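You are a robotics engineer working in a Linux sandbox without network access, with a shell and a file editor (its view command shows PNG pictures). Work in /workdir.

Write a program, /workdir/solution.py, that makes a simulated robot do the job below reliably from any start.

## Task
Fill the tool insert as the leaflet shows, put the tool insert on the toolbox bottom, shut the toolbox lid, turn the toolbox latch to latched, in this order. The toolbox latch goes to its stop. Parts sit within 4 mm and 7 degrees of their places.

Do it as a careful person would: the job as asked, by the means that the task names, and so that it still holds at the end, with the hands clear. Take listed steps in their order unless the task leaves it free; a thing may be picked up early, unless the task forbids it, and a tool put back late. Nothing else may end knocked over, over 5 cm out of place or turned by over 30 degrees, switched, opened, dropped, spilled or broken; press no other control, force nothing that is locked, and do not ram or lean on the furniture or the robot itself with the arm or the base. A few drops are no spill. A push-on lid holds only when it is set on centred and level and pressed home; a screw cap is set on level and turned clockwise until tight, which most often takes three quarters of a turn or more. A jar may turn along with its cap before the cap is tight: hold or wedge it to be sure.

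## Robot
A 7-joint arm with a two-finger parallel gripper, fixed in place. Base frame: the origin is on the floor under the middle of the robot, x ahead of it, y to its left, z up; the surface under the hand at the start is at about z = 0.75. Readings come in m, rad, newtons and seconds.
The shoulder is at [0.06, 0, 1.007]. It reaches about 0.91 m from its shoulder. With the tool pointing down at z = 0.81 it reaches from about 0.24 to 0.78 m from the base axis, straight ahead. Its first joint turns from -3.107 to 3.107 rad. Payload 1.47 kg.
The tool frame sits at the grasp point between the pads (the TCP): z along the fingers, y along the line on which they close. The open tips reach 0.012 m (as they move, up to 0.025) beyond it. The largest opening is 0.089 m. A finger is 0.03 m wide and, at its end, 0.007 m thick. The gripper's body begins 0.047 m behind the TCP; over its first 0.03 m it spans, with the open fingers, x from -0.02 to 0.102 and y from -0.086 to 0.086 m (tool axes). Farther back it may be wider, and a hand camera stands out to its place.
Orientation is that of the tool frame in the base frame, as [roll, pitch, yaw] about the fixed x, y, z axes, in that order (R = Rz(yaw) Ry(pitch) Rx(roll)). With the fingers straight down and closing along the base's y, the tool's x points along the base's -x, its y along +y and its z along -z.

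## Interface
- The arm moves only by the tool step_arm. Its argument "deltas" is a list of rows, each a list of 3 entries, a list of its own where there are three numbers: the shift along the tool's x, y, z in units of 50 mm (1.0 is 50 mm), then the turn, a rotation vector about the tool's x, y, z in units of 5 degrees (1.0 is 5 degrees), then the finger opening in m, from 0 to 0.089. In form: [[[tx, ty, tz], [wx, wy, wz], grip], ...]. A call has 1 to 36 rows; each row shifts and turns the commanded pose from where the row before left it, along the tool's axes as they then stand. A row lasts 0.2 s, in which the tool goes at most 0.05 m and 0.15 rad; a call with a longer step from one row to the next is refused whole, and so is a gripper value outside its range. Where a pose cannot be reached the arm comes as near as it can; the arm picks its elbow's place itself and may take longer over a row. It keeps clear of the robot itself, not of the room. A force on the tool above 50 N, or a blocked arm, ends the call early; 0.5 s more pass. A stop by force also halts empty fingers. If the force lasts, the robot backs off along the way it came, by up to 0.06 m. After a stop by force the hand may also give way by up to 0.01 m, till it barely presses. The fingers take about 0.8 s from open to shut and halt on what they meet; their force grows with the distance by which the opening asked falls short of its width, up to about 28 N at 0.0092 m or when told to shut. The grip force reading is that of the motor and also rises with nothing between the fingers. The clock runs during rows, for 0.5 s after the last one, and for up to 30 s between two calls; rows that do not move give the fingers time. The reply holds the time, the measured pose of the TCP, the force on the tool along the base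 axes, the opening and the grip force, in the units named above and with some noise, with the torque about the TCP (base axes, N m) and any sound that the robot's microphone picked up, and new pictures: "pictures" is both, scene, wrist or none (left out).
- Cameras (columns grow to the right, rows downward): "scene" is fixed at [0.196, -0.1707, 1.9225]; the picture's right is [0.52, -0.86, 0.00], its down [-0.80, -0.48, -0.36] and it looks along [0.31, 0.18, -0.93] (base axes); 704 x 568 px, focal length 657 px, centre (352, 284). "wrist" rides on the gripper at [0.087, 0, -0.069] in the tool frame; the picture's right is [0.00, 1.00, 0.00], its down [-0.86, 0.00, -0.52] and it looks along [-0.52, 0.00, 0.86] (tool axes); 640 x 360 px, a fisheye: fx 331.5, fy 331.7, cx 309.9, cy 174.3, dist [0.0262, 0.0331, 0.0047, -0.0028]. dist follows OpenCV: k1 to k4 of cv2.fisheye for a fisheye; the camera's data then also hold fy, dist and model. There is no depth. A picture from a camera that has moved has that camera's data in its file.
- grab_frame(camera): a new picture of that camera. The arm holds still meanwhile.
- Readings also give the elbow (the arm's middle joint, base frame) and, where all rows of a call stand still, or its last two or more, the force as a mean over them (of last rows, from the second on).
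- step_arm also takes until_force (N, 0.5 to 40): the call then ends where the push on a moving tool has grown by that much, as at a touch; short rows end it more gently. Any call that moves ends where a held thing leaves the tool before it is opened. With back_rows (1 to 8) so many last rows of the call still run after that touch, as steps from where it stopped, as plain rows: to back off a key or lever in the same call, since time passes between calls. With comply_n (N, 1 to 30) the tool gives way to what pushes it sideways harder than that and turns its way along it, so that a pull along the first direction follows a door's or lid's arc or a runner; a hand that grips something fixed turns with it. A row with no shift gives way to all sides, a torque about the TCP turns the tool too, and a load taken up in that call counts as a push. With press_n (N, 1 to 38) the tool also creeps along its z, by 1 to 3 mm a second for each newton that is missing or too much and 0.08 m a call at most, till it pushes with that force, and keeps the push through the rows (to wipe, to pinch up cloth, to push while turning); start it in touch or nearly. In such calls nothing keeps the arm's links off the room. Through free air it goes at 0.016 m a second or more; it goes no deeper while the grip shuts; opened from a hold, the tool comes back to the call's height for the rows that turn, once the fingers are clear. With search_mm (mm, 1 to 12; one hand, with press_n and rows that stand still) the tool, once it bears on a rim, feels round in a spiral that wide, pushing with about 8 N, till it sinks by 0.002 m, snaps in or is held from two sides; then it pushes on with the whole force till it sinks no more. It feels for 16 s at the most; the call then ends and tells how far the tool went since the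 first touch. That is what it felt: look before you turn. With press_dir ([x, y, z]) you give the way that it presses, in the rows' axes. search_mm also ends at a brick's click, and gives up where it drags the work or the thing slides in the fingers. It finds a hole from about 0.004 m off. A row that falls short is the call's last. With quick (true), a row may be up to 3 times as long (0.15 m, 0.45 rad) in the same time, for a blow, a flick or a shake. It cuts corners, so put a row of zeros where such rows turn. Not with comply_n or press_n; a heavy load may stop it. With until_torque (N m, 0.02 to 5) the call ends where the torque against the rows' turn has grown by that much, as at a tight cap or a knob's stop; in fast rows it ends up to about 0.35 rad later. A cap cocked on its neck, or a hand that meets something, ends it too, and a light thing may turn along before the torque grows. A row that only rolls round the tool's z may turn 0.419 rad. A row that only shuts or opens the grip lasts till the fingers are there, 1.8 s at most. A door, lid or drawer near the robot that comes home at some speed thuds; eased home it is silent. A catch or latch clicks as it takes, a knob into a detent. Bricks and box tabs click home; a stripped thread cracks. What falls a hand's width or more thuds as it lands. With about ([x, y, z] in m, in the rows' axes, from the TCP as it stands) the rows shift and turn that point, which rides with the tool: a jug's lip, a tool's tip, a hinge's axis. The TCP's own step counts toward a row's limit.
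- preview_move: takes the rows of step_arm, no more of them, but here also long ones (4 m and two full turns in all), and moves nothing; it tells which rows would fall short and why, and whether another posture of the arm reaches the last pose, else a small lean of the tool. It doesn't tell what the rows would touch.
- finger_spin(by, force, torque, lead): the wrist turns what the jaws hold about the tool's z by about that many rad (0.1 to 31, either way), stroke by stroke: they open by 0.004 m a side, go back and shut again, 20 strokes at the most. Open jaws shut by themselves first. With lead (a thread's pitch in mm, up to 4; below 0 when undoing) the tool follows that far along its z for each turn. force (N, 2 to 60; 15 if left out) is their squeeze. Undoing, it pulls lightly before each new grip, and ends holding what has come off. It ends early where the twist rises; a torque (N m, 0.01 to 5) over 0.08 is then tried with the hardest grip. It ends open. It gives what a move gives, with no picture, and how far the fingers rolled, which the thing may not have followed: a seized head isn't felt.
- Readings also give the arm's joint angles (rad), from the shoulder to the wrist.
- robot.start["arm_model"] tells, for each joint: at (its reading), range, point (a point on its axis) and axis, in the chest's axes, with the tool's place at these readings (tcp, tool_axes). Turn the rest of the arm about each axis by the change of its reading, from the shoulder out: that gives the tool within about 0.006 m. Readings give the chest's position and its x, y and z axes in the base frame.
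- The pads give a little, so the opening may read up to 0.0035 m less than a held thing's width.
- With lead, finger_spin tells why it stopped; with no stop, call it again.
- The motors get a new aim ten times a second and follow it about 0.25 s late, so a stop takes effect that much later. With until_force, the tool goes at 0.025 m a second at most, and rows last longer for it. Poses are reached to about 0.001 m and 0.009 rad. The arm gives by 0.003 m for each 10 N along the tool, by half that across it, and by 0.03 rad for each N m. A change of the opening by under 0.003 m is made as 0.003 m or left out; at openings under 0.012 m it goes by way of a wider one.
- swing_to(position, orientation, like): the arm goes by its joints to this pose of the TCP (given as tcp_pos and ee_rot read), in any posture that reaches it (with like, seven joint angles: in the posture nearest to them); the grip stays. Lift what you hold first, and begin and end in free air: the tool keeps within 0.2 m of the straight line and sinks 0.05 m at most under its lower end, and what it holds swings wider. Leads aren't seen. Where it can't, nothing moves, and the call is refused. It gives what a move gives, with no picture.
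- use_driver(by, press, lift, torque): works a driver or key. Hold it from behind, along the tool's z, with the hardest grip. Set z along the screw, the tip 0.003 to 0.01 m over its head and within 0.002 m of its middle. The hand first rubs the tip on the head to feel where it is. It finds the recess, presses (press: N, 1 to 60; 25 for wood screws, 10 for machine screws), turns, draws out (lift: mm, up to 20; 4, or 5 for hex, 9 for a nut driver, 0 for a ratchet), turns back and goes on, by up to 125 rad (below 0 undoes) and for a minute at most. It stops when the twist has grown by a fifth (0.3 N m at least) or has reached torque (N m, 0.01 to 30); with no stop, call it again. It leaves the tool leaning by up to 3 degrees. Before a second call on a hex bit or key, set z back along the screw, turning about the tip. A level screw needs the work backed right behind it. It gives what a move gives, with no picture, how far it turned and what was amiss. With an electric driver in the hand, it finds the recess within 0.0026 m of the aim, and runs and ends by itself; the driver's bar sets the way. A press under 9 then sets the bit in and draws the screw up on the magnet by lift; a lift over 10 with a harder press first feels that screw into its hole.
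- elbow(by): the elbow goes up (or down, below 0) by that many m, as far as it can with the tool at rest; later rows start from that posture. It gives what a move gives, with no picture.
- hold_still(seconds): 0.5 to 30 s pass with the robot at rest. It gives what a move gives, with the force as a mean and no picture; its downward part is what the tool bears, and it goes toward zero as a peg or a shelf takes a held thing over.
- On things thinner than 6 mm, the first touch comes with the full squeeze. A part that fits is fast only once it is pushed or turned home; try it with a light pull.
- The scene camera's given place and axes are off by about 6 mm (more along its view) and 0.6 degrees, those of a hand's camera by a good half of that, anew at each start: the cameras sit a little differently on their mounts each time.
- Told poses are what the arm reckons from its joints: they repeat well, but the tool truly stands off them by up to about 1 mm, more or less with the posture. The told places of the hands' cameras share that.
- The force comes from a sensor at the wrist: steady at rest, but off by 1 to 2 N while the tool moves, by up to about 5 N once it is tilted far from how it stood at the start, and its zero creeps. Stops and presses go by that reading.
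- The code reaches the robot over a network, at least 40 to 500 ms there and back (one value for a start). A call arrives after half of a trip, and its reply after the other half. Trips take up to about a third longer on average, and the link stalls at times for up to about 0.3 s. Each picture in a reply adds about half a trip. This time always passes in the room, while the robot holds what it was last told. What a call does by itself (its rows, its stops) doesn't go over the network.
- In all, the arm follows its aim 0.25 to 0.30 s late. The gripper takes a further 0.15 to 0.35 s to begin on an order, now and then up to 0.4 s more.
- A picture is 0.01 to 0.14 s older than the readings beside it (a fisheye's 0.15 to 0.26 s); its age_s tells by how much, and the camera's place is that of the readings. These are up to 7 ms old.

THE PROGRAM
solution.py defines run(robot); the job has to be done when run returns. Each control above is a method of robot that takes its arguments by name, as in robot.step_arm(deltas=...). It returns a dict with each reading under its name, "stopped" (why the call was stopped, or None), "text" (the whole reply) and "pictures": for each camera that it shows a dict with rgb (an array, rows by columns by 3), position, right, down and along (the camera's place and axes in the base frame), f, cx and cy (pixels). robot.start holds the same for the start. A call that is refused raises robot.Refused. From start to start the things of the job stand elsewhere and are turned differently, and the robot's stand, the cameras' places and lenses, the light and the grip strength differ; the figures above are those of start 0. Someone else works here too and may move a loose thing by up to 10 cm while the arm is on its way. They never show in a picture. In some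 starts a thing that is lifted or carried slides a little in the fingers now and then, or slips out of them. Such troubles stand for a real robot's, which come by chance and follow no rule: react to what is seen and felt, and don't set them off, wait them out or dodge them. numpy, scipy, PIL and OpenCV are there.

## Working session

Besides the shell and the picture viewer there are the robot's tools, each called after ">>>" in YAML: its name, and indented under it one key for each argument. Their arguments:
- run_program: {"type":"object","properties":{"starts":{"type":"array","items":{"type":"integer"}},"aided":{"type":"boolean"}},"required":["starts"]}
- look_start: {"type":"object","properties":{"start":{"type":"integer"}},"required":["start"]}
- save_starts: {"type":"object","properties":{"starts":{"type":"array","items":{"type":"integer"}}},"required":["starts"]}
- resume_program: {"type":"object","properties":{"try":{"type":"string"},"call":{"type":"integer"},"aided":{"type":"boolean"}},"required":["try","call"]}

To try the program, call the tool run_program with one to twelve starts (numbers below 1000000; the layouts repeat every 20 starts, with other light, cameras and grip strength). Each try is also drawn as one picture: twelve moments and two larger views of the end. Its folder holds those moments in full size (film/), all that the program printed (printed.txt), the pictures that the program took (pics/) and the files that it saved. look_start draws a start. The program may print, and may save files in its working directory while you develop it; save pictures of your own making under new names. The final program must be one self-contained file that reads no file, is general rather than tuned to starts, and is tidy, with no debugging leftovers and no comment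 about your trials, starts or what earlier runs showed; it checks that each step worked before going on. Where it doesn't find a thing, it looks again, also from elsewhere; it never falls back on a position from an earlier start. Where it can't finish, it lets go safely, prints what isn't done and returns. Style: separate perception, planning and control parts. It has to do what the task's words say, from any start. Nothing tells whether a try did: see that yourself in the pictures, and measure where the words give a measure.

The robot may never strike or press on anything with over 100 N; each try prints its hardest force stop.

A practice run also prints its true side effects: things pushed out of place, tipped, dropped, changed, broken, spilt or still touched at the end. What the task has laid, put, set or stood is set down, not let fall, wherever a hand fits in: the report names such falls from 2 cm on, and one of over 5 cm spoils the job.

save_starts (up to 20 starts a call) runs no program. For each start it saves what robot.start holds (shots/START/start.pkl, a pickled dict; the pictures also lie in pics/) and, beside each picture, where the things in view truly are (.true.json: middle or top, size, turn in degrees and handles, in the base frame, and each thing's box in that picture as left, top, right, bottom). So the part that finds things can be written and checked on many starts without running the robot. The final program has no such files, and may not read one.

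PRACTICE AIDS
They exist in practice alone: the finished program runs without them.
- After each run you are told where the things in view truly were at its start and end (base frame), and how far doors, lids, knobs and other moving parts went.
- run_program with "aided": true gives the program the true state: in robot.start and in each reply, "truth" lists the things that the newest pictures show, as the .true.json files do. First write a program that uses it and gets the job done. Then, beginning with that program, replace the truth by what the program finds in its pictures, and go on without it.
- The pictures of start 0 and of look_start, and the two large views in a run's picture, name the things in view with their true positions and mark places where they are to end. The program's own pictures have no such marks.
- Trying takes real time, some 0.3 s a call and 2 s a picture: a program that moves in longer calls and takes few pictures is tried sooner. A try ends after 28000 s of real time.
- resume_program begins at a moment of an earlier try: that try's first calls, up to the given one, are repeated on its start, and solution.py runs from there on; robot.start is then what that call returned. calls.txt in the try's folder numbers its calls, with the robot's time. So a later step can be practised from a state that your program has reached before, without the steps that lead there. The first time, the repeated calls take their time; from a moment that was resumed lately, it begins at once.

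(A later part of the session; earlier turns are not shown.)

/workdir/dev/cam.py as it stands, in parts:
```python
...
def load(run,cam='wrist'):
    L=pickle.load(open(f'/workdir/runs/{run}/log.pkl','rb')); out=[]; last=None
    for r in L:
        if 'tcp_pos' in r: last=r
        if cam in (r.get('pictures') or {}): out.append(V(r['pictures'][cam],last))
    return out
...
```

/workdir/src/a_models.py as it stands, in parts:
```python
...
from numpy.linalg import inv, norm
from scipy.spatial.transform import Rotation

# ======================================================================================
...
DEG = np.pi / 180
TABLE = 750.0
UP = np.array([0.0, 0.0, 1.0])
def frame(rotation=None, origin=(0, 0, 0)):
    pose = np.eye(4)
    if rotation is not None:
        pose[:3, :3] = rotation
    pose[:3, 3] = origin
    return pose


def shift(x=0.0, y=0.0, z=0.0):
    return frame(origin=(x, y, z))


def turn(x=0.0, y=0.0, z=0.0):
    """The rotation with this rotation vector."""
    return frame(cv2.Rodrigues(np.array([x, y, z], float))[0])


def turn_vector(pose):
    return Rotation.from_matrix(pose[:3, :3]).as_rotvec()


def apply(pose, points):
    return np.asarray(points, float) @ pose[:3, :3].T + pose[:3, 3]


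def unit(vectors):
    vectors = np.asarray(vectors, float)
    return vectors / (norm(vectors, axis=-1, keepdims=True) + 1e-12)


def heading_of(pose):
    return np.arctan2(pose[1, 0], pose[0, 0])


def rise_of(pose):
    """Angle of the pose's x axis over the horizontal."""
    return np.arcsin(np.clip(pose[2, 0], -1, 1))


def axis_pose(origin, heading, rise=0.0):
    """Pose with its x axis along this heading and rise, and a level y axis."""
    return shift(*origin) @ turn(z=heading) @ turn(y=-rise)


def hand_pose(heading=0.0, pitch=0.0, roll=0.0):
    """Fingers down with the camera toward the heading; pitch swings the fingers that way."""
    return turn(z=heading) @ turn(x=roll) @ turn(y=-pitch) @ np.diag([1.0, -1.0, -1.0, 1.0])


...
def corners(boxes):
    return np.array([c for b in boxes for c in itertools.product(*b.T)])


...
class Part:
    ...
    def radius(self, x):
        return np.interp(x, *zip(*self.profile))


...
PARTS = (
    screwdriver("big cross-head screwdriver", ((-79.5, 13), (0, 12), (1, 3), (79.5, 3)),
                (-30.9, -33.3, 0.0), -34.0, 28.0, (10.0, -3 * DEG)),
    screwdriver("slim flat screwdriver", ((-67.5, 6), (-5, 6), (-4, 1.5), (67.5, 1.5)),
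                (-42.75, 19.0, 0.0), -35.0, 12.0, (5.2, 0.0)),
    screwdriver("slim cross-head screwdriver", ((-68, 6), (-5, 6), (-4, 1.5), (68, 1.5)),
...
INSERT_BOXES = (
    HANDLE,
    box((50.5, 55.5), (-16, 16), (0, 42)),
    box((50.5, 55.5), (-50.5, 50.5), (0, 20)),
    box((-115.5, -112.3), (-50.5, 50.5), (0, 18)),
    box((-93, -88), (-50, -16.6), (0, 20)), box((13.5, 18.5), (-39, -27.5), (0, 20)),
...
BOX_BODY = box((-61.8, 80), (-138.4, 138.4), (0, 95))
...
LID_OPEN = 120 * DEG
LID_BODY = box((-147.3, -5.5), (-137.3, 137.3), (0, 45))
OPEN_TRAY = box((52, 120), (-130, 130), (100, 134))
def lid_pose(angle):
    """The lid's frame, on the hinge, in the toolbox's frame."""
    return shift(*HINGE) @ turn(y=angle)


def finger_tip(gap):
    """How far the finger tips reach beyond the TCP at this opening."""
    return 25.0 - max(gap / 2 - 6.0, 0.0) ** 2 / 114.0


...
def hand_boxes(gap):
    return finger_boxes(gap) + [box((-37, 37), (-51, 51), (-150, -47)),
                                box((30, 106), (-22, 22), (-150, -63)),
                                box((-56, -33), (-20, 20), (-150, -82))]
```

```bash
cd /workdir/src; python - <<'EOF'
s=open('a_models.py').read()
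s=s.replace('''    return Rotation.from_matrix(pose[:3, :3]).as_rotvec()
''','''    return cv2.Rodrigues(pose[:3, :3].copy())[0].ravel()


def wrap(angle):
    return (angle + np.pi) % (2 * np.pi) - np.pi
''')
open('a_models.py','w').write(s)
EOF
cat > c_planning.py <<'EOF'
# ======================================================================================
# Planning
# ======================================================================================

class Kinematics:
    """The arm's joints, from the model that the robot gives of itself."""
    LEVER = 150.0           # mm that count as much as one radian of the tool's turn
    STRAIGHT_ELBOW = 0.47

    def __init__(self, start):
        model = start["arm_model"]
        chest = frame(np.transpose(start["chest axes"]), 1000 * np.array(start["chest position"]))
        tool_axes = Rotation.from_matrix(np.transpose(model["tool_axes"])).as_matrix()
        self.given_at = np.array(model["at"])
        self.points = apply(chest, 1000 * np.array(model["point"]))
        self.axes = unit(np.array(model["axis"]) @ chest[:3, :3].T)
        self.tool = chest @ frame(tool_axes, 1000 * np.array(model["tcp"]))
        self.low, self.high = np.array(model["range"]).T
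        self.low[3] = self.STRAIGHT_ELBOW
        self.shoulder = self.points[0]

    def forward(self, joints):
        """The tool's pose, and a point and the direction of each joint's axis."""
        rotation, offset = np.eye(3), np.zeros(3)
        points, axes = [], []
        for point, axis, angle in zip(self.points, self.axes, joints - self.given_at):
            points.append(rotation @ point + offset)
            axes.append(rotation @ axis)
            rotation = rotation @ cv2.Rodrigues(axis * angle)[0]
            offset = points[-1] - rotation @ point
        return frame(rotation, offset) @ self.tool, np.array(points), np.array(axes)

    def _miss(self, joints, goal):
        tool, points, axes = self.forward(joints)
        miss = np.r_[goal[:3, 3] - tool[:3, 3], self.LEVER * turn_vector(goal[:3, :3] @ tool[:3, :3].T)]
        return miss, np.c_[np.cross(axes, tool[:3, 3] - points), self.LEVER * axes].T

    def bearing(self, point):
        return np.arctan2(point[1] - self.shoulder[1], point[0] - self.shoulder[0])

    def margin(self, joints):
        return min(np.min(joints - self.low), np.min(self.high - joints))

    def nearest(self, goal, joints, swivel):
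        """Joints near the given ones that come closest to the goal, and by how much they miss it."""
        joints = np.array(joints, float)
        for _ in range(40):
            miss, jacobian = self._miss(joints, goal)
            liked = np.clip(joints, self.low + 0.2, self.high - 0.2)
            weights = np.where(liked == joints, 0.0, 400.0)
            liked[2], weights[2] = swivel, 0.3
            step = np.linalg.solve(jacobian.T @ jacobian + np.diag(weights + 0.05),
                                   jacobian.T @ miss + weights * (liked - joints))
            joints += step * min(1.0, 0.35 / (np.abs(step).max() + 1e-9))
            if np.abs(step).max() < 1e-3:
                break
        return joints, norm(self._miss(joints, goal)[0])

    def solve(self, goal, swivel=0.0):
        """An elbow-up posture for the goal, clear of the joints' limits, or None."""
        bearing = self.bearing(goal[:3, 3])
        spin = wrap(bearing - np.arctan2(goal[0, 1], -goal[1, 1]))
        found = []
        for last in (spin, spin - np.copysign(2 * np.pi, spin)):
            if abs(last) < np.pi + 0.3:
                joints, miss = self.nearest(goal, (bearing, 0.5, swivel, 1.8, 0.0, 1.3, last), swivel)
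                if miss < 0.5 and self.margin(joints) > 0.13 and abs(joints[2] - swivel) < 0.9:
                    found.append(joints)
        return min(found, key=lambda joints: abs(joints[2] - swivel), default=None)

    def follow(self, joints, poses):
        """The postures that straight moves through these poses lead to, or None."""
        path = []
        for pose in poses:
            for _ in range(30):
                miss, jacobian = self._miss(joints, pose)
                if norm(miss) < 0.3:
                    break
                step = jacobian.T @ np.linalg.solve(jacobian @ jacobian.T + 25 * np.eye(6), miss)
                joints = joints + step * min(1.0, 0.1 / np.abs(step).max())
            if norm(miss) > 0.3 or self.margin(joints) < 0.05:
                return None
            path.append(joints)
        return path


def spheres_at(points, radius):
    return np.c_[points, np.broadcast_to(radius, len(points))]


def box_surface(bounds, spacing, top_only=False):
    ticks = [np.linspace(a, b, int(np.ceil((b - a) / spacing)) + 1) for a, b in bounds.T]
    points = np.stack(np.meshgrid(*ticks), -1).reshape(-1, 3)
    if top_only:
        return points[points[:, 2] == bounds[1, 2]]
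    return points[((points == bounds[0]) | (points == bounds[1])).any(axis=1)]


def part_spheres(part, pose):
    """Spheres that fill the part; a socket's square ends get rings of small ones."""
    if part.is_socket:
        angles = np.arange(0, 360, 30) * DEG
        r = part.width / 2 - 1
        points = [(x, r * np.cos(a), r * np.sin(a)) for x in (-11.5, 0, 11.5) for a in angles]
        return spheres_at(apply(pose, points), 1.0)
    along = np.arange(-part.half_length + 3, part.half_length, 4.0)
    return spheres_at(apply(pose, np.outer(along, (1, 0, 0))), part.radius(along))


def box_distance(points, boxes):
    """Signed distances from each box to each point."""
    boxes = np.asarray(boxes)[:, None]
    beyond = np.maximum(boxes[:, :, 0] - points, points - boxes[:, :, 1])
    return norm(np.maximum(beyond, 0), axis=-1) + np.minimum(beyond.max(axis=-1), 0)


def hand_clearance(hand, gap, obstacles):
    local = apply(inv(hand), obstacles[:, :3])
    near = norm(local - (25, 0, -70), axis=1) < 175
    if not near.any():
        return np.inf
    return (box_distance(local[near], hand_boxes(gap)) - obstacles[near, 3]).min()


def sphere_clearance(spheres, obstacles):
    distances = cdist(spheres[:, :3], obstacles[:, :3]) - spheres[:, 3:] - obstacles[:, 3]
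    return min(distances.min(initial=np.inf), (spheres[:, 2] - spheres[:, 3]).min() - TABLE)


def lowest_point(hand, gap):
    return apply(hand, corners(hand_boxes(gap)))[:, 2].min()


@dataclass
class Scene:
    """Where the things were last seen."""
    insert: np.ndarray = None
    toolbox: np.ndarray = None
    lid_angle: float = LID_OPEN
    parts: dict = field(default_factory=dict)
    clutter: np.ndarray = field(default_factory=lambda: np.zeros((0, 4)))

    def obstacles(self, without=()):
        """The things as spheres; the large ones are padded."""
        found = [self.clutter]
        found += [part_spheres(part, pose) for part, pose in self.parts.items() if part not in without]
        if self.insert is not None and "insert" not in without:
            points = np.vstack([box_surface(b, 4.0, top_only=True) for b in INSERT_BOXES])
            found.append(spheres_at(apply(self.insert, points), 0.0))
        if self.toolbox is not None and "toolbox" not in without:
            points = [box_surface(BOX_BODY, 20.0), apply(lid_pose(self.lid_angle), box_surface(LID_BODY, 20.0))]
            if self.lid_angle > 0:
                points.append(box_surface(OPEN_TRAY, 20.0))
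            found.append(spheres_at(apply(self.toolbox, np.vstack(points)), 10.0))
        return np.vstack(found)


@dataclass
class Transfer:
    """How to take a part and where to put it."""
    hand: np.ndarray        # the hand's pose at the grasp
    held: np.ndarray        # the part's pose in the hand
    seat: np.ndarray        # the part's pose in the insert, turned about its axis to suit the hand


class Planner:
    HOVER = 70.0            # height over a grasp from which the hand looks and comes down
    OPEN_TO_TAKE = 9.0
    OPEN_TO_LEAVE = 5.0

    def __init__(self, kinematics, scene):
        self.kinematics = kinematics
        self.scene = scene

    def arm_clearance(self, joints, obstacles):
        tool, points, _ = self.kinematics.forward(joints)
        flange = apply(tool, (0, 0, -170))
        bend = apply(tool, (0, 0, -247))
        centres = np.vstack([np.linspace(flange, bend, 3), np.linspace(points[5], points[3], 9)])
        return sphere_clearance(spheres_at(centres, 48.0), obstacles)

    def clearance(self, joints, gap, obstacles, load=None):
        """Least distance of the arm, the hand and what it holds from all else."""
        hand = self.kinematics.forward(joints)[0]
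        least = min(hand_clearance(hand, gap, obstacles), lowest_point(hand, gap) - TABLE,
                    self.arm_clearance(joints, obstacles))
        if load is not None:
            least = min(least, sphere_clearance(spheres_at(apply(hand, load[:, :3]), load[:, 3]), obstacles))
        return least

    def posture(self, poses, obstacles, swivels=(0.0,)):
        """Joints for the first pose from which straight moves lead through the others, or None."""
        for swivel in swivels:
            joints = self.kinematics.solve(poses[0], swivel)
            path = None if joints is None else self.kinematics.follow(joints, poses)
            if path is not None and all(self.arm_clearance(q, obstacles) > 5 for q in path):
                return joints
        return None

    def route(self, start, goal, gap, obstacles, load=None):
        """Postures to swing through from start to goal, as low as is safe."""
        def raised(joints, level):
            hand = self.kinematics.forward(joints)[0]
            if level < hand[2, 3] + 5:
                return joints
            inward = unit((self.kinematics.shoulder - hand[:3, 3]) * (1, 1, 0))
            for retreat in (0, 25, 50, 100):
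                above = shift(*(retreat * inward + (level - hand[2, 3]) * UP)) @ hand
                found, miss = self.kinematics.nearest(above, joints, joints[2])
                if miss < 1 and self.kinematics.margin(found) > 0.1:
                    return found
            return joints

        def spare_room(postures):
            """Clearance beyond what is asked: 25 mm, less close to the two ends."""
            ends = [self.kinematics.forward(q)[0] for q in (start, goal)]
            at_ends = [self.clearance(q, gap, obstacles, load) for q in (start, goal)]
            least = np.inf
            for a, b in zip(postures, postures[1:]):
                for joints in np.linspace(a, b, int(np.abs((b - a) * (8, 8, 5, 5, 3, 3, 2)).max() * 4) + 3)[1:]:
                    hand = self.kinematics.forward(joints)[0]
                    asked = min(25.0, *(room - 3 + 0.15 * norm((hand - end)[:2, 3])
                                        for room, end in zip(at_ends, ends)))
                    least = min(least, self.clearance(joints, gap, obstacles, load) - asked)
                    if least < -20:
                        return least
            return least

        options = []
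        for level in (0, 840, 870, 910, 960, 1020, 1080, 1150):
            postures = [start, raised(start, level), raised(goal, level), goal]
            postures = [start] + [b for a, b in zip(postures, postures[1:]) if a is not b]
            options.append((spare_room(postures), level, postures[1:]))
            if options[-1][0] >= 0:
                break
        return max(options, key=lambda option: option[:2])[2]

    def viewpoint(self, target, distance, directions, gap):
        """The first of these (heading, pitch) from which the camera can safely look at the target."""
        obstacles = self.scene.obstacles()
        for heading, pitch in directions:
            hand = hand_pose(heading, pitch)
            hand[:3, 3] = target - apply(hand, CAMERA_AT + distance * CAMERA_LOOKS)
            if hand_clearance(hand, gap, obstacles) > 20 and lowest_point(hand, gap) > TABLE + 35:
                joints = self.posture([hand], obstacles)
                if joints is not None:
                    return hand, joints
        return None

    @staticmethod
    def _crowding(hand, gap, obstacles):
        """Cost of coming straight down to this pose."""
        room = min(hand_clearance(shift(z=lift) @ hand, gap, obstacles) for lift in (0, 18, 45))
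        return np.inf if room < 0.3 else 0.6 * max(0.0, 4.5 - room) ** 2

    def _grasps(self, part, pose):
        """Ways to hold the part, each with its cost and the hand poses that take it so."""
        gap = part.width + self.OPEN_TO_TAKE
        if part.is_socket:
            for pitch, offset, bite in itertools.product((0, -10, 10, 20), (0, -6, 6), (7.0, 3.5)):
                hands = [shift(*apply(pose, (part.grip_at, 0, 0))) @ hand_pose(heading, pitch * DEG)
                         @ shift(x=offset, z=bite - finger_tip(part.width))
                         for heading in np.arange(0, 360, 15) * DEG]
                held = inv(hands[0]) @ axis_pose(pose[:3, 3], 0.0, np.pi / 2)
                yield (pitch / 10) ** 2 + (offset / 6) ** 2 + (7 - bite) / 2, held, hands
            return
        tilts = (0, -10, 10, -20, 20)
        for side, pitch, roll, slide in itertools.product((1, -1), tilts, tilts, (0, -8, 8)):
            hand = (shift(*apply(pose, (part.grip_at + slide, 0, 0)))
                    @ hand_pose(heading_of(pose) + (side < 0) * np.pi, pitch * DEG, roll * DEG)
                    @ shift(z=7.0 - finger_tip(part.width)))
            hand = hand @ shift(z=-max(0.0, TABLE + 1.3 - lowest_point(hand, gap)) / -hand[2, 2])
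            held = inv(hand) @ axis_pose(pose[:3, 3], heading_of(pose), rise_of(pose)) @ turn(x=side * roll * DEG)
            yield (pitch / 10) ** 2 + 2 * (roll / 10) ** 2 + (slide / 8) ** 2 + 0.5 * (side > 0), held, [hand]

    def _seats(self, part, held, obstacles):
        """The part's seats that the hand can get to, with their costs, best first."""
        found = []
        for spin in np.arange(0, 360, 15) * DEG if part.is_socket else (0.0,):
            seat = part.seat @ turn(x=spin)
            hand = self.scene.insert @ seat @ inv(held)
            cost = self._crowding(hand, part.width + self.OPEN_TO_LEAVE, obstacles)
            found.append((cost + 1 - np.cos(spin), seat, hand))
        return sorted(found, key=lambda option: option[0])

    def _first_reachable(self, options, obstacles):
        """The first (cost, ..., hand) whose hand pose the arm can come down to, or None."""
        for option in options:
            hand = option[-1]
            if np.isfinite(option[0]) and self.descent(hand, obstacles) is not None:
                return option
        return None

    def descent(self, hand, obstacles):
        """The posture at the hover over this hand pose, or None."""
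        return self.posture([shift(z=lift) @ hand for lift in (self.HOVER, self.HOVER / 2, 0)], obstacles)

    def seat_for(self, part, held):
        obstacles = self.scene.obstacles(without=[part])
        found = self._first_reachable(self._seats(part, held, obstacles), obstacles)
        return found and found[1]

    def transfer(self, part):
        """The least cramped way to take the part to its seat, or None."""
        obstacles = self.scene.obstacles(without=[part])
        best, least = None, np.inf
        for cost, held, hands in sorted(self._grasps(part, self.scene.parts[part]), key=lambda g: g[0]):
            if cost >= least:
                break
            takes = [(self._crowding(hand, part.width + self.OPEN_TO_TAKE, obstacles), hand) for hand in hands]
            takes.sort(key=lambda option: option[0])
            seats = self._seats(part, held, obstacles)
            if cost + takes[0][0] + seats[0][0] < least:
                take = self._first_reachable(takes, obstacles)
                put = take and self._first_reachable(seats, obstacles)
                if put and cost + take[0] + put[0] < least:
                    best, least = Transfer(take[1], held, put[1]), cost + take[0] + put[0]
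        return best


EOF
cat > d_control.py <<'EOF'
# ======================================================================================
# Control
# ======================================================================================

class Arm:
    """Moves the hand and keeps the latest readings."""
    MAX_ROWS = 36

    def __init__(self, robot):
        self.robot = robot
        self._read(robot.start)
        self.aim = self.pose
        self.opening = min(self.gap, 89.0)

    def _read(self, reply):
        rotation = Rotation.from_euler("xyz", reply["ee_rot"]).as_matrix()
        self.pose = frame(rotation, 1000 * np.array(reply["tcp_pos"]))
        self.joints = np.array(reply["joint angles"])
        self.gap = 1000 * reply["finger_gap"]
        self.force = np.array(reply.get("mean force", reply["wrist_force"]))
        self.text = reply["text"]
        self.stopped = reply["stopped"]
        return reply

    def _row(self, step=np.eye(4)):
        return [(step[:3, 3] / 50).tolist(), (turn_vector(step) / (5 * DEG)).tolist(), self.opening / 1000]

    def _send(self, rows, pictures="none", **options):
        return self._read(self.robot.step_arm(deltas=rows, pictures=pictures, **options))

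    def move(self, *poses, step=20.0, turn_step=5 * DEG, **options):
        """Go straight through the poses, at most `step` a row. Tells whether the hand got there."""
        points = [self.aim]
        for pose in poses:
            start = points[-1]
            way, twist = pose[:3, 3] - start[:3, 3], turn_vector(inv(start) @ pose)
            count = max(1, int(np.ceil(max(norm(way) / step, norm(twist) / turn_step))))
            points += [shift(*way * i / count) @ start @ turn(*twist * i / count) for i in range(1, count + 1)]
        for first in range(0, len(points) - 1, self.MAX_ROWS):
            part = points[first:first + self.MAX_ROWS + 1]
            self._send([self._row(inv(a) @ b) for a, b in zip(part, part[1:])], **options)
            off = inv(part[-1]) @ self.pose
            if self.stopped or norm(off[:3, 3]) > 4 or norm(turn_vector(off)) > 3 * DEG:
                self.aim = self.pose
                return False
            self.aim = part[-1]
        return True

    def swing(self, pose, joints):
        """Go by the joints to this pose in this posture. Tells whether the hand got there."""
        try:
            self._read(self.robot.swing_to(position=(pose[:3, 3] / 1000).tolist(),
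                                           orientation=Rotation.from_matrix(pose[:3, :3]).as_euler("xyz").tolist(),
                                           like=joints.tolist()))
        except self.robot.Refused:
            return False
        arrived = not self.stopped and norm((self.pose - pose)[:3, 3]) < 4
        self.aim = pose if arrived else self.pose
        return arrived

    def fingers(self, opening):
        self.opening = float(opening)
        self._send([self._row()] * 3)

    def look(self):
        """A picture of the wrist camera with the hand at rest."""
        return self._send([self._row()], pictures="wrist")["pictures"]["wrist"]


EOF
python - <<'EOF'
s=open('/workdir/src/a_models.py').read()
s=s.replace("from scipy.spatial.transform import Rotation\n","from scipy.spatial.distance import cdist\nfrom scipy.spatial.transform import Rotation\n")
s=s.replace('''def finger_tip(gap):''','''CAMERA_AT = np.array([87.0, 0.0, -69.0])
CAMERA_LOOKS = unit([-0.52, 0.0, 0.86])


def finger_tip(gap):''')
open('/workdir/src/a_models.py','w').write(s)
EOF
cat > /workdir/dev/tplan.py <<'EOF'
import sys,pickle,json,time
exec(''.join(open('/workdir/src/'+f).read() for f in ('a_models.py','c_planning.py')))
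exec(open('/workdir/dev/truthlib.py').read())
for i in map(int,sys.argv[1:]):
    s=pickle.load(open(f'/workdir/shots/{i}/start.pkl','rb'))
    T={t['name']:t for f in ('scene','wrist') for t in json.load(open(f'/workdir/shots/{i}/pics/000_{f}.true.json'))['things']}
    sc=Scene(); from_truth(sc,T); K=Kinematics(s); P=Planner(K,sc); print('start',i)
    for part in PARTS:
        if part not in sc.parts: print('  missing',part.name); continue
        if abs(rise_of(sc.parts[part]))<1 and part.is_socket: print('  lying'); continue
        t=time.time(); tr=P.transfer(part)
        if tr is None: print('  NONE',part.name); continue
        ob=sc.obstacles([part]); put=sc.insert@tr.seat@inv(tr.held)
        q0=P.descent(tr.hand,ob); q1=P.descent(put,ob); t1=time.time()
        r=P.route(q0,q1,part.width,ob,part_spheres(part,tr.held))
        print('  %-12s'%part.name[:12],'tilt %2.0f %2.0f'%(np.degrees(np.arccos(-tr.hand[2,2])),np.degrees(np.arccos(-put[2,2]))),'clr %.1f %.1f'%(hand_clearance(tr.hand,part.width+9,ob),hand_clearance(put,part.width+5,ob)),tr.held[:3,3].round(1),q0[[2,3,6]].round(2),q1[[2,3,6]].round(2),[int(K.forward(q)[0][2,3]) for q in r],'%.1f %.1f s'%(t1-t,time.time()-t1))
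        sc.parts[part]=sc.insert@part.seat
EOF
cat > /workdir/dev/truthlib.py <<'EOF'
NAMES={p:(p.name.replace(' socket',' wrench socket') if p.is_socket else p.name.replace('mains tester','mains tester screwdriver')) for p in PARTS}
def true_part(p,t):
    c=1000*np.array(t['centre'])
    if p.is_socket:
        if t['tilt']<30: return axis_pose(c,0,np.pi/2)
        return axis_pose(c,t['yaw']*DEG,0)
    return axis_pose(c,t['yaw']*DEG,-t['tilt']*DEG)
def from_truth(sc,T):
    if 'tool insert' in T:
        t=T['tool insert']; sc.insert=axis_pose((1000*t['centre'][0],1000*t['centre'][1],753.5),t['yaw']*DEG)
    if 'toolbox bottom' in T:
        t=T['toolbox bottom']; sc.toolbox=axis_pose((1000*t['top'][0],1000*t['top'][1],750),(t['yaw']+90)*DEG)
    for p,n in NAMES.items():
        if n in T: sc.parts[p]=true_part(p,T[n])
    s=[sc.parts[p][:3,3] for p in PARTS[4:] if p in sc.parts]
    if len(s) and not len(sc.clutter):
        a=-45*DEG if np.mean(s,0)[1]<-300 else 0; F=turn(z=a); s=apply(inv(F),s)
        x0=s[:,0].max()+50; y0=s[:,1].mean()
        sc.clutter=spheres_at(apply(F,[(x0+0.3*h,y0+y,750+h) for y in range(-300,100,20) for h in range(0,220,20)]),10.0)
EOF
cd /workdir; python dev/tplan.py 0 9 2
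```

```text
start 0
  big cross-he tilt 14 13 clr 32.8 0.8 [-33.1   0.3  27.7] [-0.    1.98 -1.69] [ 0.    2.82 -2.57] [858] 0.3 0.0 s
  slim flat sc tilt 22 20 clr 42.0 4.3 [-40.4   0.   15. ] [ 0.    1.09 -2.63] [-0.    2.28 -2.8 ] [866] 0.2 0.0 s
  slim cross-h tilt  0  3 clr inf 1.2 [-35.    0.   21.1] [-0.    1.35  1.45] [0.   2.21 0.43] [869, 869, 857] 0.2 0.1 s
  mains tester tilt 22 22 clr 43.7 1.3 [-23.2   0.2  37.2] [-0.    2.03 -1.97] [0.   1.94 0.26] [870, 869, 864] 0.3 0.1 s
  green socket tilt 10 10 clr 7.6 4.0 [-4.7  0.  28.9] [-0.    1.19 -0.99] [0.   1.94 0.22] [864] 1.3 0.0 s
  yellow socke tilt 10 10 clr 6.1 4.0 [-4.7  0.  28.9] [-0.    1.24 -0.39] [0.   1.9  0.28] [864] 1.5 0.0 s
  red socket   tilt 10 10 clr 5.5 4.0 [-4.7  0.  28.9] [-0.    1.77 -2.8 ] [0.   1.85 0.33] [960, 960, 864] 1.6 0.2 s
  pink socket  tilt  0  0 clr 12.0 10.6 [ 0.   0.  25.4] [-0.    1.7   0.01] [-0.    2.04  0.26] [862] 0.1 0.0 s
  purple socke tilt  0  0 clr 12.1 5.1 [-6.   0.  25.4] [-0.    1.28 -2.33] [-0.    1.98 -0.46] [959, 960, 862] 0.4 0.1 s
  white socket tilt  0  0 clr 35.0 5.6 [-6.   0.  25.5] [-0.    1.67 -0.07] [-0.    1.93 -0.4 ] [862] 0.5 0.0 s
start 9
  big cross-he tilt 14 13 clr 34.0 0.8 [-33.1   0.3  27.7] [-0.    1.88 -2.16] [-0.    2.19 -1.45] [870, 869, 858] 0.3 0.1 s
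  slim flat sc tilt 22 20 clr 15.4 4.3 [-40.4   0.   15. ] [-0.    1.31  1.02] [ 0.    1.86 -2.08] [910, 910, 866] 0.3 0.1 s
  slim cross-h tilt 10  3 clr inf 1.1 [-35.    0.3  24.1] [0.   0.91 0.94] [0.   1.74 1.21] [860] 0.4 0.0 s
  mains tester tilt 22 22 clr 12.2 1.3 [-23.2   0.2  37.2] [-0.    1.54 -1.94] [0.   1.77 0.91] [910, 910, 864] 0.4 0.1 s
  green socket tilt 10 10 clr 5.5 4.0 [-4.7  0.  28.9] [-0.    1.07 -1.91] [0.   1.86 0.94] [909, 910, 864] 1.4 0.2 s
  yellow socke tilt 10 10 clr 7.3 4.0 [-4.7  0.  28.9] [-0.    1.68 -2.59] [0.   1.73 0.98] [910, 910, 864] 1.7 0.2 s
  red socket   tilt 10 10 clr 6.0 4.0 [-4.7  0.  28.9] [-0.31  1.36  2.85] [0.   1.58 1.01] [864] 1.5 0.0 s
  pink socket  tilt  0  0 clr 12.0 10.6 [ 0.   0.  25.4] [ 0.    1.38 -0.15] [0.   1.92 1.07] [909, 910, 862] 0.1 0.1 s
  purple socke tilt  0  0 clr 4.0 5.1 [-6.   0.  25.4] [-0.    1.    2.02] [0.   1.76 0.3 ] [862] 0.4 0.0 s
  white socket tilt  0  0 clr 16.7 5.6 [-6.   0.  25.5] [-0.    1.28 -0.22] [0.   1.61 0.33] [862] 0.4 0.0 s
start 2
  big cross-he tilt 14 13 clr 12.4 0.8 [-33.1   0.3  27.7] [-0.    2.06 -1.61] [0.   2.05 1.26] [870, 869, 858] 0.3 0.1 s
  slim flat sc tilt 22 20 clr inf 4.3 [-40.4  -0.   15. ] [-0.    2.39  1.32] [-0.    2.25  1.96] [866] 0.2 0.0 s
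  slim cross-h tilt  0  3 clr inf 1.2 [-35.   -0.   21.1] [-0.    1.34  1.83] [-0.    2.34 -1.35] [869, 869, 857] 0.2 0.1 s
  mains tester tilt 22 22 clr 20.5 1.3 [-23.2   0.2  37.2] [-0.    1.97 -1.73] [-0.    2.08 -1.01] [864] 0.4 0.0 s
  green socket tilt 10 10 clr 14.9 4.0 [ 4.7  0.  28.9] [-0.    1.58  0.02] [-0.    1.95  2.  ] [864] 1.7 0.0 s
  yellow socke tilt 10 10 clr 7.7 4.0 [ 4.7  0.  28.9] [ 0.    1.88 -0.23] [-0.    2.08  2.03] [869, 864] 1.7 0.1 s
  red socket   tilt 10 10 clr 7.4 4.0 [-4.7  0.  28.9] [-0.    1.03 -0.63] [-0.    2.21 -1.09] [959, 960, 864] 1.3 0.2 s
  pink socket  tilt 10 10 clr 34.8 9.7 [-1.3  0.  25.3] [-0.    1.76  0.17] [ 0.    2.04 -1.51] [861] 0.5 0.0 s
  lying
  white socket tilt  0  0 clr 35.2 7.8 [ 0.   0.  25.5] [0.   1.79 0.04] [ 0.    2.24 -1.51] [910, 910, 862] 0.1 0.1 s
```

```bash
cd /workdir; df -h . | tail -1; cat > dev/rec.py <<'EOF'

# ---- dev recorder
import pickle, time, traceback
LOG=[]; TAG=['']; TRUTH={}
def dbg(*a):
    print(*a, file=open('p.txt','a'))
def tag(t): TAG[0]=t
class Recorder:
    def __init__(s, robot):
        s._r=robot; s.Refused=robot.Refused; s.start=dict(robot.start)
        if 'arm_model' not in s.start: s.start['arm_model']=ARM_MODEL
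        s._keep('start',{},s.start)
    def _keep(s,name,kw,r):
        r=dict(r); pics=r.get('pictures') or {}
        r['pictures']={c:{k:v for k,v in p.items() if k!='rgb'} for c,p in pics.items()}
        for t in r.get('truth',[]) or []: TRUTH[t['name']]=t
        LOG.append(dict(call=name,kw=kw,r=r,tag=TAG[0]))
        if 'tcp_pos' in r:
            known=('t:','tcp_pos','ee_rot','wrist_force','mean force','moment','finger_gap','grasp_force','joint','elbow','chest')
            extra=[l for l in r['text'].split('\n') if not l.startswith(known)] if name!='start' else []
            dbg('   #%d'%(len(LOG)-1),name[:5],len(kw.get('deltas',[])),{k:v for k,v in kw.items() if k not in('deltas','position','orientation','like','pictures')} or '','t',r['t'],np.round(np.array(r['tcp_pos'])*1000,1).tolist(),'F',r.get('mean force',r['wrist_force']),'g',round(r['finger_gap']*1000,1),r['grasp_force'],'q',np.round(r['joint angles'],2).tolist(),'PIC' if pics else '',extra or '',r['stopped'] or '')
    def __getattr__(s,name):
        f=getattr(s._r,name)
        def g(**kw):
            try: r=f(**kw)
            except s.Refused as e:
                dbg('   refused',name,str(e)[:200]); raise
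            s._keep(name,kw,r); return r
        return g
ARM_MODEL={'at': [1.20515, -0.4962, -0.57125, 1.72613, -0.26948, 1.83417, -2.52235], 'range': [[-3.05433, 3.05433], [-2.02458, 2.05949], [-3.05433, 3.05433], [-0.05236, 3.15905], [-3.05433, 3.05433], [-1.65806, 3.10669], [-3.05433, 3.05433]], 'point': [[0.06, 0.0, 0.0], [0.06, 0.0, 0.0], [0.0101, -0.1303, 0.2577], [0.0505, -0.1041, 0.2787], [0.3161, 0.0597, 0.4398], [0.3161, 0.0597, 0.4398], [0.3779, 0.1038, 0.3427]], 'axis': [[0.0, 0.0, 1.0], [-0.9339, 0.3575, 0.0], [-0.1702, -0.4445, 0.8794], [-0.6156, 0.7448, 0.2574], [0.7865, 0.5604, 0.2597], [-0.5804, 0.8144, 0.0003], [-0.0008, -0.0002, -1.0]], 'tcp': [0.3778, 0.1038, 0.1929], 'tool_axes': [[-1.0, 0.0001, 0.0008], [0.0001, 1.0, -0.0002], [-0.0008, -0.0002, -1.0]]}
_run=run
def run(robot):
    t0=time.time()
    try: _run(Recorder(robot))
    except Exception:
        dbg(traceback.format_exc()); raise
    finally:
        pickle.dump(LOG,open('log.pkl','wb')); dbg('real s',round(time.time()-t0))
EOF
cat > dev/c1.py <<'EOF'
class Job:
    def __init__(self, robot):
        self.arm = Arm(robot); self.kin = Kinematics(robot.start); self.scene = Scene(); self.planner = Planner(self.kin, self.scene); self.load=None; self.without=[]
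    def travel(self, hand, joints):
        route = self.planner.route(self.arm.joints, joints, self.arm.gap, self.scene.obstacles(self.without), self.load)
        for q in route:
            pose = hand if q is joints else self.kin.forward(q)[0]
            if not self.arm.swing(pose, q): dbg('SWING FAILED')
    def view(self, target, dist, dirs, t):
        f = self.planner.viewpoint(np.array(target,float), dist, dirs, self.arm.gap)
        if f is None: dbg('no view', t); return
        self.travel(*f); tag(t); self.arm.look(); tag('')
def around(h, pitches): return [(h+d*DEG, p*DEG) for d in (0,20,-20,40,-40) for p in pitches]
def run(robot):
    j = Job(robot); a = j.arm; sc = j.scene
    from_truth(sc, TRUTH)
    for b in (30,-5,-40,-70):
        t = j.kin.shoulder*(1,1,0)+(560*np.cos(b*DEG),560*np.sin(b*DEG),750)
        j.view(t, 470, [(b*DEG, 31*DEG)], 'survey')
    from_truth(sc, TRUTH)
    h = heading_of(sc.insert)
    for d in (0,90,-90,180):
        j.view(apply(sc.insert,(60,0,0)), 190, around(h+d*DEG,(15,0,25)), 'cal')
    for part in PARTS[:4]:
        P = sc.parts[part]; h=heading_of(P)
        for d,p in ((90,(31,15,0)),(-90,(31,15,0)),(90,(0,-10)),(0,(0,-10,10)),(180,(0,-10,10))):
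            j.view(P[:3,3], 170, around(h+d*DEG,p), part.name)
    c = np.mean([sc.parts[p][:3,3] for p in PARTS[4:]],0); b=j.kin.bearing(c)
    j.view(c, 230, around(b,(31,20)), 'board')
    for d in (0,90,-90): j.view(c, 170, around(b+d*DEG,(15,0,25)), 'board')
    for p in PARTS[4:]:
        P=sc.parts[p]
        if abs(rise_of(P))<1:
            for d in (0,180,90): j.view(P[:3,3], 170, around(heading_of(P)+d*DEG,(0,-10,10)), 'lying')
    h=heading_of(sc.toolbox)
    j.view(apply(sc.toolbox,(30,0,100)), 330, around(h,(50,45,40)), 'box')
    j.view(apply(sc.toolbox,(30,0,100)), 300, around(h,(31,25)), 'box')
    j.view(apply(sc.toolbox,(60,0,130)), 280, around(h,(70,60,50)), 'box')
EOF
cat > dev/build.sh <<'EOF'
#!/bin/bash
# build.sh job.py : dev build with recorder
cd /workdir; cat src/a_models.py $( [ -f src/b_perception.py ] && echo src/b_perception.py ) src/c_planning.py src/d_control.py "$@" dev/rec.py > solution.py; python -c "import ast;ast.parse(open('solution.py').read())"
EOF
chmod +x dev/build.sh; dev/build.sh dev/truthlib.py dev/c1.py
```

```text
/dev/vda        252G  1.8G   80G   3% /
```

>>> run_program:
  starts: [2,17]
  aided: true

```text
start 2: the program ran to its end; ended at 175 s after 76 calls; force stops 0; side effects: none; picture: runs/012_start2/film.png
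truly, at the start (base frame, m): tool insert middle [0.527, 0.045, 0.782], turned 90.0 degrees; big cross-head screwdriver middle [0.502, -0.182, 0.76], turned -93.0 degrees; mains tester screwdriver middle [0.574, -0.19, 0.756], turned -73.0 degrees; slim flat screwdriver middle [0.459, -0.279, 0.755], turned 94.0 degrees; slim cross-head screwdriver middle [0.585, -0.398, 0.755], turned 35.0 degrees; red wrench socket middle [0.698, 0.055, 0.771], turned -90.0 degrees; yellow wrench socket middle [0.656, 0.046, 0.771], turned -173.0 degrees; green wrench socket middle [0.719, 0.009, 0.771], turned 134.0 degrees; white wrench socket middle [0.623, 0.022, 0.771], turned -10.0 degrees; purple wrench socket middle [0.74, 0.102, 0.758], turned 91.0 degrees; pink wrench socket middle [0.673, 0.085, 0.771], turned 21.0 degrees; toolbox bottom top [0.589, 0.385, 0.754], turned -100.0 degrees; toolbox lid middle [0.732, 0.359, 0.897], turned to 120.0 degrees (shut 0.0, open 120.0); toolbox latch middle [0.524, 0.396, 0.81], turned to 160.0 degrees (shut 0.0, open 160.0)
truly, at the end (base frame, m): tool insert middle [0.527, 0.045, 0.782], turned 90.0 degrees; big cross-head screwdriver middle [0.502, -0.182, 0.76], turned -93.0 degrees; mains tester screwdriver middle [0.574, -0.19, 0.756], turned -73.0 degrees; slim flat screwdriver middle [0.459, -0.279, 0.755], turned 94.0 degrees; slim cross-head screwdriver middle [0.585, -0.398, 0.755], turned 35.0 degrees; red wrench socket middle [0.698, 0.055, 0.771], turned -90.0 degrees; yellow wrench socket middle [0.656, 0.046, 0.771], turned -173.0 degrees; green wrench socket middle [0.719, 0.009, 0.771], turned 134.0 degrees; white wrench socket middle [0.623, 0.022, 0.771], turned -10.0 degrees; purple wrench socket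 middle [0.74, 0.102, 0.758], turned 91.0 degrees; pink wrench socket middle [0.673, 0.085, 0.771], turned 21.0 degrees; toolbox bottom top [0.589, 0.385, 0.754], turned -100.0 degrees; toolbox lid middle [0.732, 0.359, 0.897], turned to 120.0 degrees (shut 0.0, open 120.0); toolbox latch middle [0.524, 0.396, 0.81], turned to 160.0 degrees (shut 0.0, open 160.0); toolbox tray middle [0.682, 0.372, 0.866], turned to 120.0 degrees (shut 0.0, open 120.0); toolbox middle [0.596, 0.383, 0.797], turned -100.0 degrees
truly, parts that move: toolbox lid turns from 0 (shut) to 120 (open) degrees: 120 at the start, 120 to 120 on the way, 120 at the end; toolbox latch turns from 0 (shut) to 160 (open) degrees: 160 at the start, 160 to 160 on the way, 160 at the end; right tray link turns from 0 (shut) to 120 (open) degrees: 120 at the start, 120 to 120 on the way, 120 at the end; toolbox tray turns from 0 (shut) to 120 (open) degrees: 120 at the start, 120 to 120 on the way, 120 at the end; tester flag label turns from 0 (shut) to 170 (open) degrees: 4 at the start, 4 to 4 on the way, 4 at the end; left tray link turns from 0 (shut) to 120 (open) degrees: 120 at the start, 120 to 120 on the way, 120 at the end

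start 17: the program ran to its end; ended at 177 s after 78 calls; force stops 0; side effects: none; picture: runs/012_start17/film.png
truly, at the start (base frame, m): tool insert middle [0.525, 0.043, 0.782], turned -94.0 degrees; big cross-head screwdriver middle [0.459, -0.193, 0.76], turned -66.0 degrees; mains tester screwdriver middle [0.635, -0.177, 0.756], turned -23.0 degrees; slim flat screwdriver middle [0.552, -0.325, 0.755], turned 70.0 degrees; slim cross-head screwdriver middle [0.587, -0.454, 0.755], turned 39.0 degrees; red wrench socket middle [0.698, 0.005, 0.771], turned -90.0 degrees; yellow wrench socket middle [0.621, 0.047, 0.771], turned 62.0 degrees; green wrench socket middle [0.698, -0.041, 0.771], turned -90.0 degrees; white wrench socket middle [0.642, -0.041, 0.771], turned -90.0 degrees; purple wrench socket middle [0.698, 0.051, 0.771], turned -90.0 degrees; pink wrench socket middle [0.645, 0.015, 0.771], turned -173.0 degrees; toolbox bottom top [0.59, 0.335, 0.754], turned -69.0 degrees; toolbox lid middle [0.726, 0.388, 0.897], turned to 120.0 degrees (shut 0.0, open 120.0); toolbox latch middle [0.529, 0.311, 0.81], turned to 160.0 degrees (shut 0.0, open 160.0); tester flag label middle [0.645, -0.203, 0.754], turned to 4.0 degrees (shut 0.0, open 170.0)
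truly, at the end (base frame, m): tool insert middle [0.525, 0.043, 0.782], turned -94.0 degrees; big cross-head screwdriver middle [0.459, -0.193, 0.76], turned -66.0 degrees; mains tester screwdriver middle [0.635, -0.177, 0.756], turned -23.0 degrees; slim cross-head screwdriver middle [0.587, -0.454, 0.755], turned 39.0 degrees; red wrench socket middle [0.698, 0.005, 0.771], turned -90.0 degrees; yellow wrench socket middle [0.621, 0.047, 0.771], turned 62.0 degrees; green wrench socket middle [0.698, -0.041, 0.771], turned -90.0 degrees; white wrench socket middle [0.642, -0.041, 0.771], turned -90.0 degrees; purple wrench socket middle [0.698, 0.051, 0.771], turned -90.0 degrees; pink wrench socket middle [0.645, 0.015, 0.771], turned -173.0 degrees; toolbox bottom top [0.59, 0.335, 0.754], turned -69.0 degrees; toolbox lid middle [0.726, 0.388, 0.897], turned to 120.0 degrees (shut 0.0, open 120.0); toolbox latch middle [0.529, 0.311, 0.81], turned to 160.0 degrees (shut 0.0, open 160.0); toolbox tray middle [0.676, 0.373, 0.866], turned to 120.0 degrees (shut 0.0, open 120.0); toolbox middle [0.597, 0.338, 0.797], turned -69.0 degrees; left tray link middle [0.592, 0.476, 0.851], turned to 120.0 degrees (shut 0.0, open 120.0)
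truly, parts that move: toolbox lid turns from 0 (shut) to 120 (open) degrees: 120 at the start, 120 to 120 on the way, 120 at the end; toolbox latch turns from 0 (shut) to 160 (open) degrees: 160 at the start, 160 to 160 on the way, 160 at the end; tester flag label turns from 0 (shut) to 170 (open) degrees: 4 at the start, 4 to 4 on the way, 4 at the end; right tray link turns from 0 (shut) to 120 (open) degrees: 120 at the start, 120 to 120 on the way, 120 at the end; toolbox tray turns from 0 (shut) to 120 (open) degrees: 120 at the start, 120 to 120 on the way, 120 at the end; left tray link turns from 0 (shut) to 120 (open) degrees: 120 at the start, 120 to 120 on the way, 120 at the end
```

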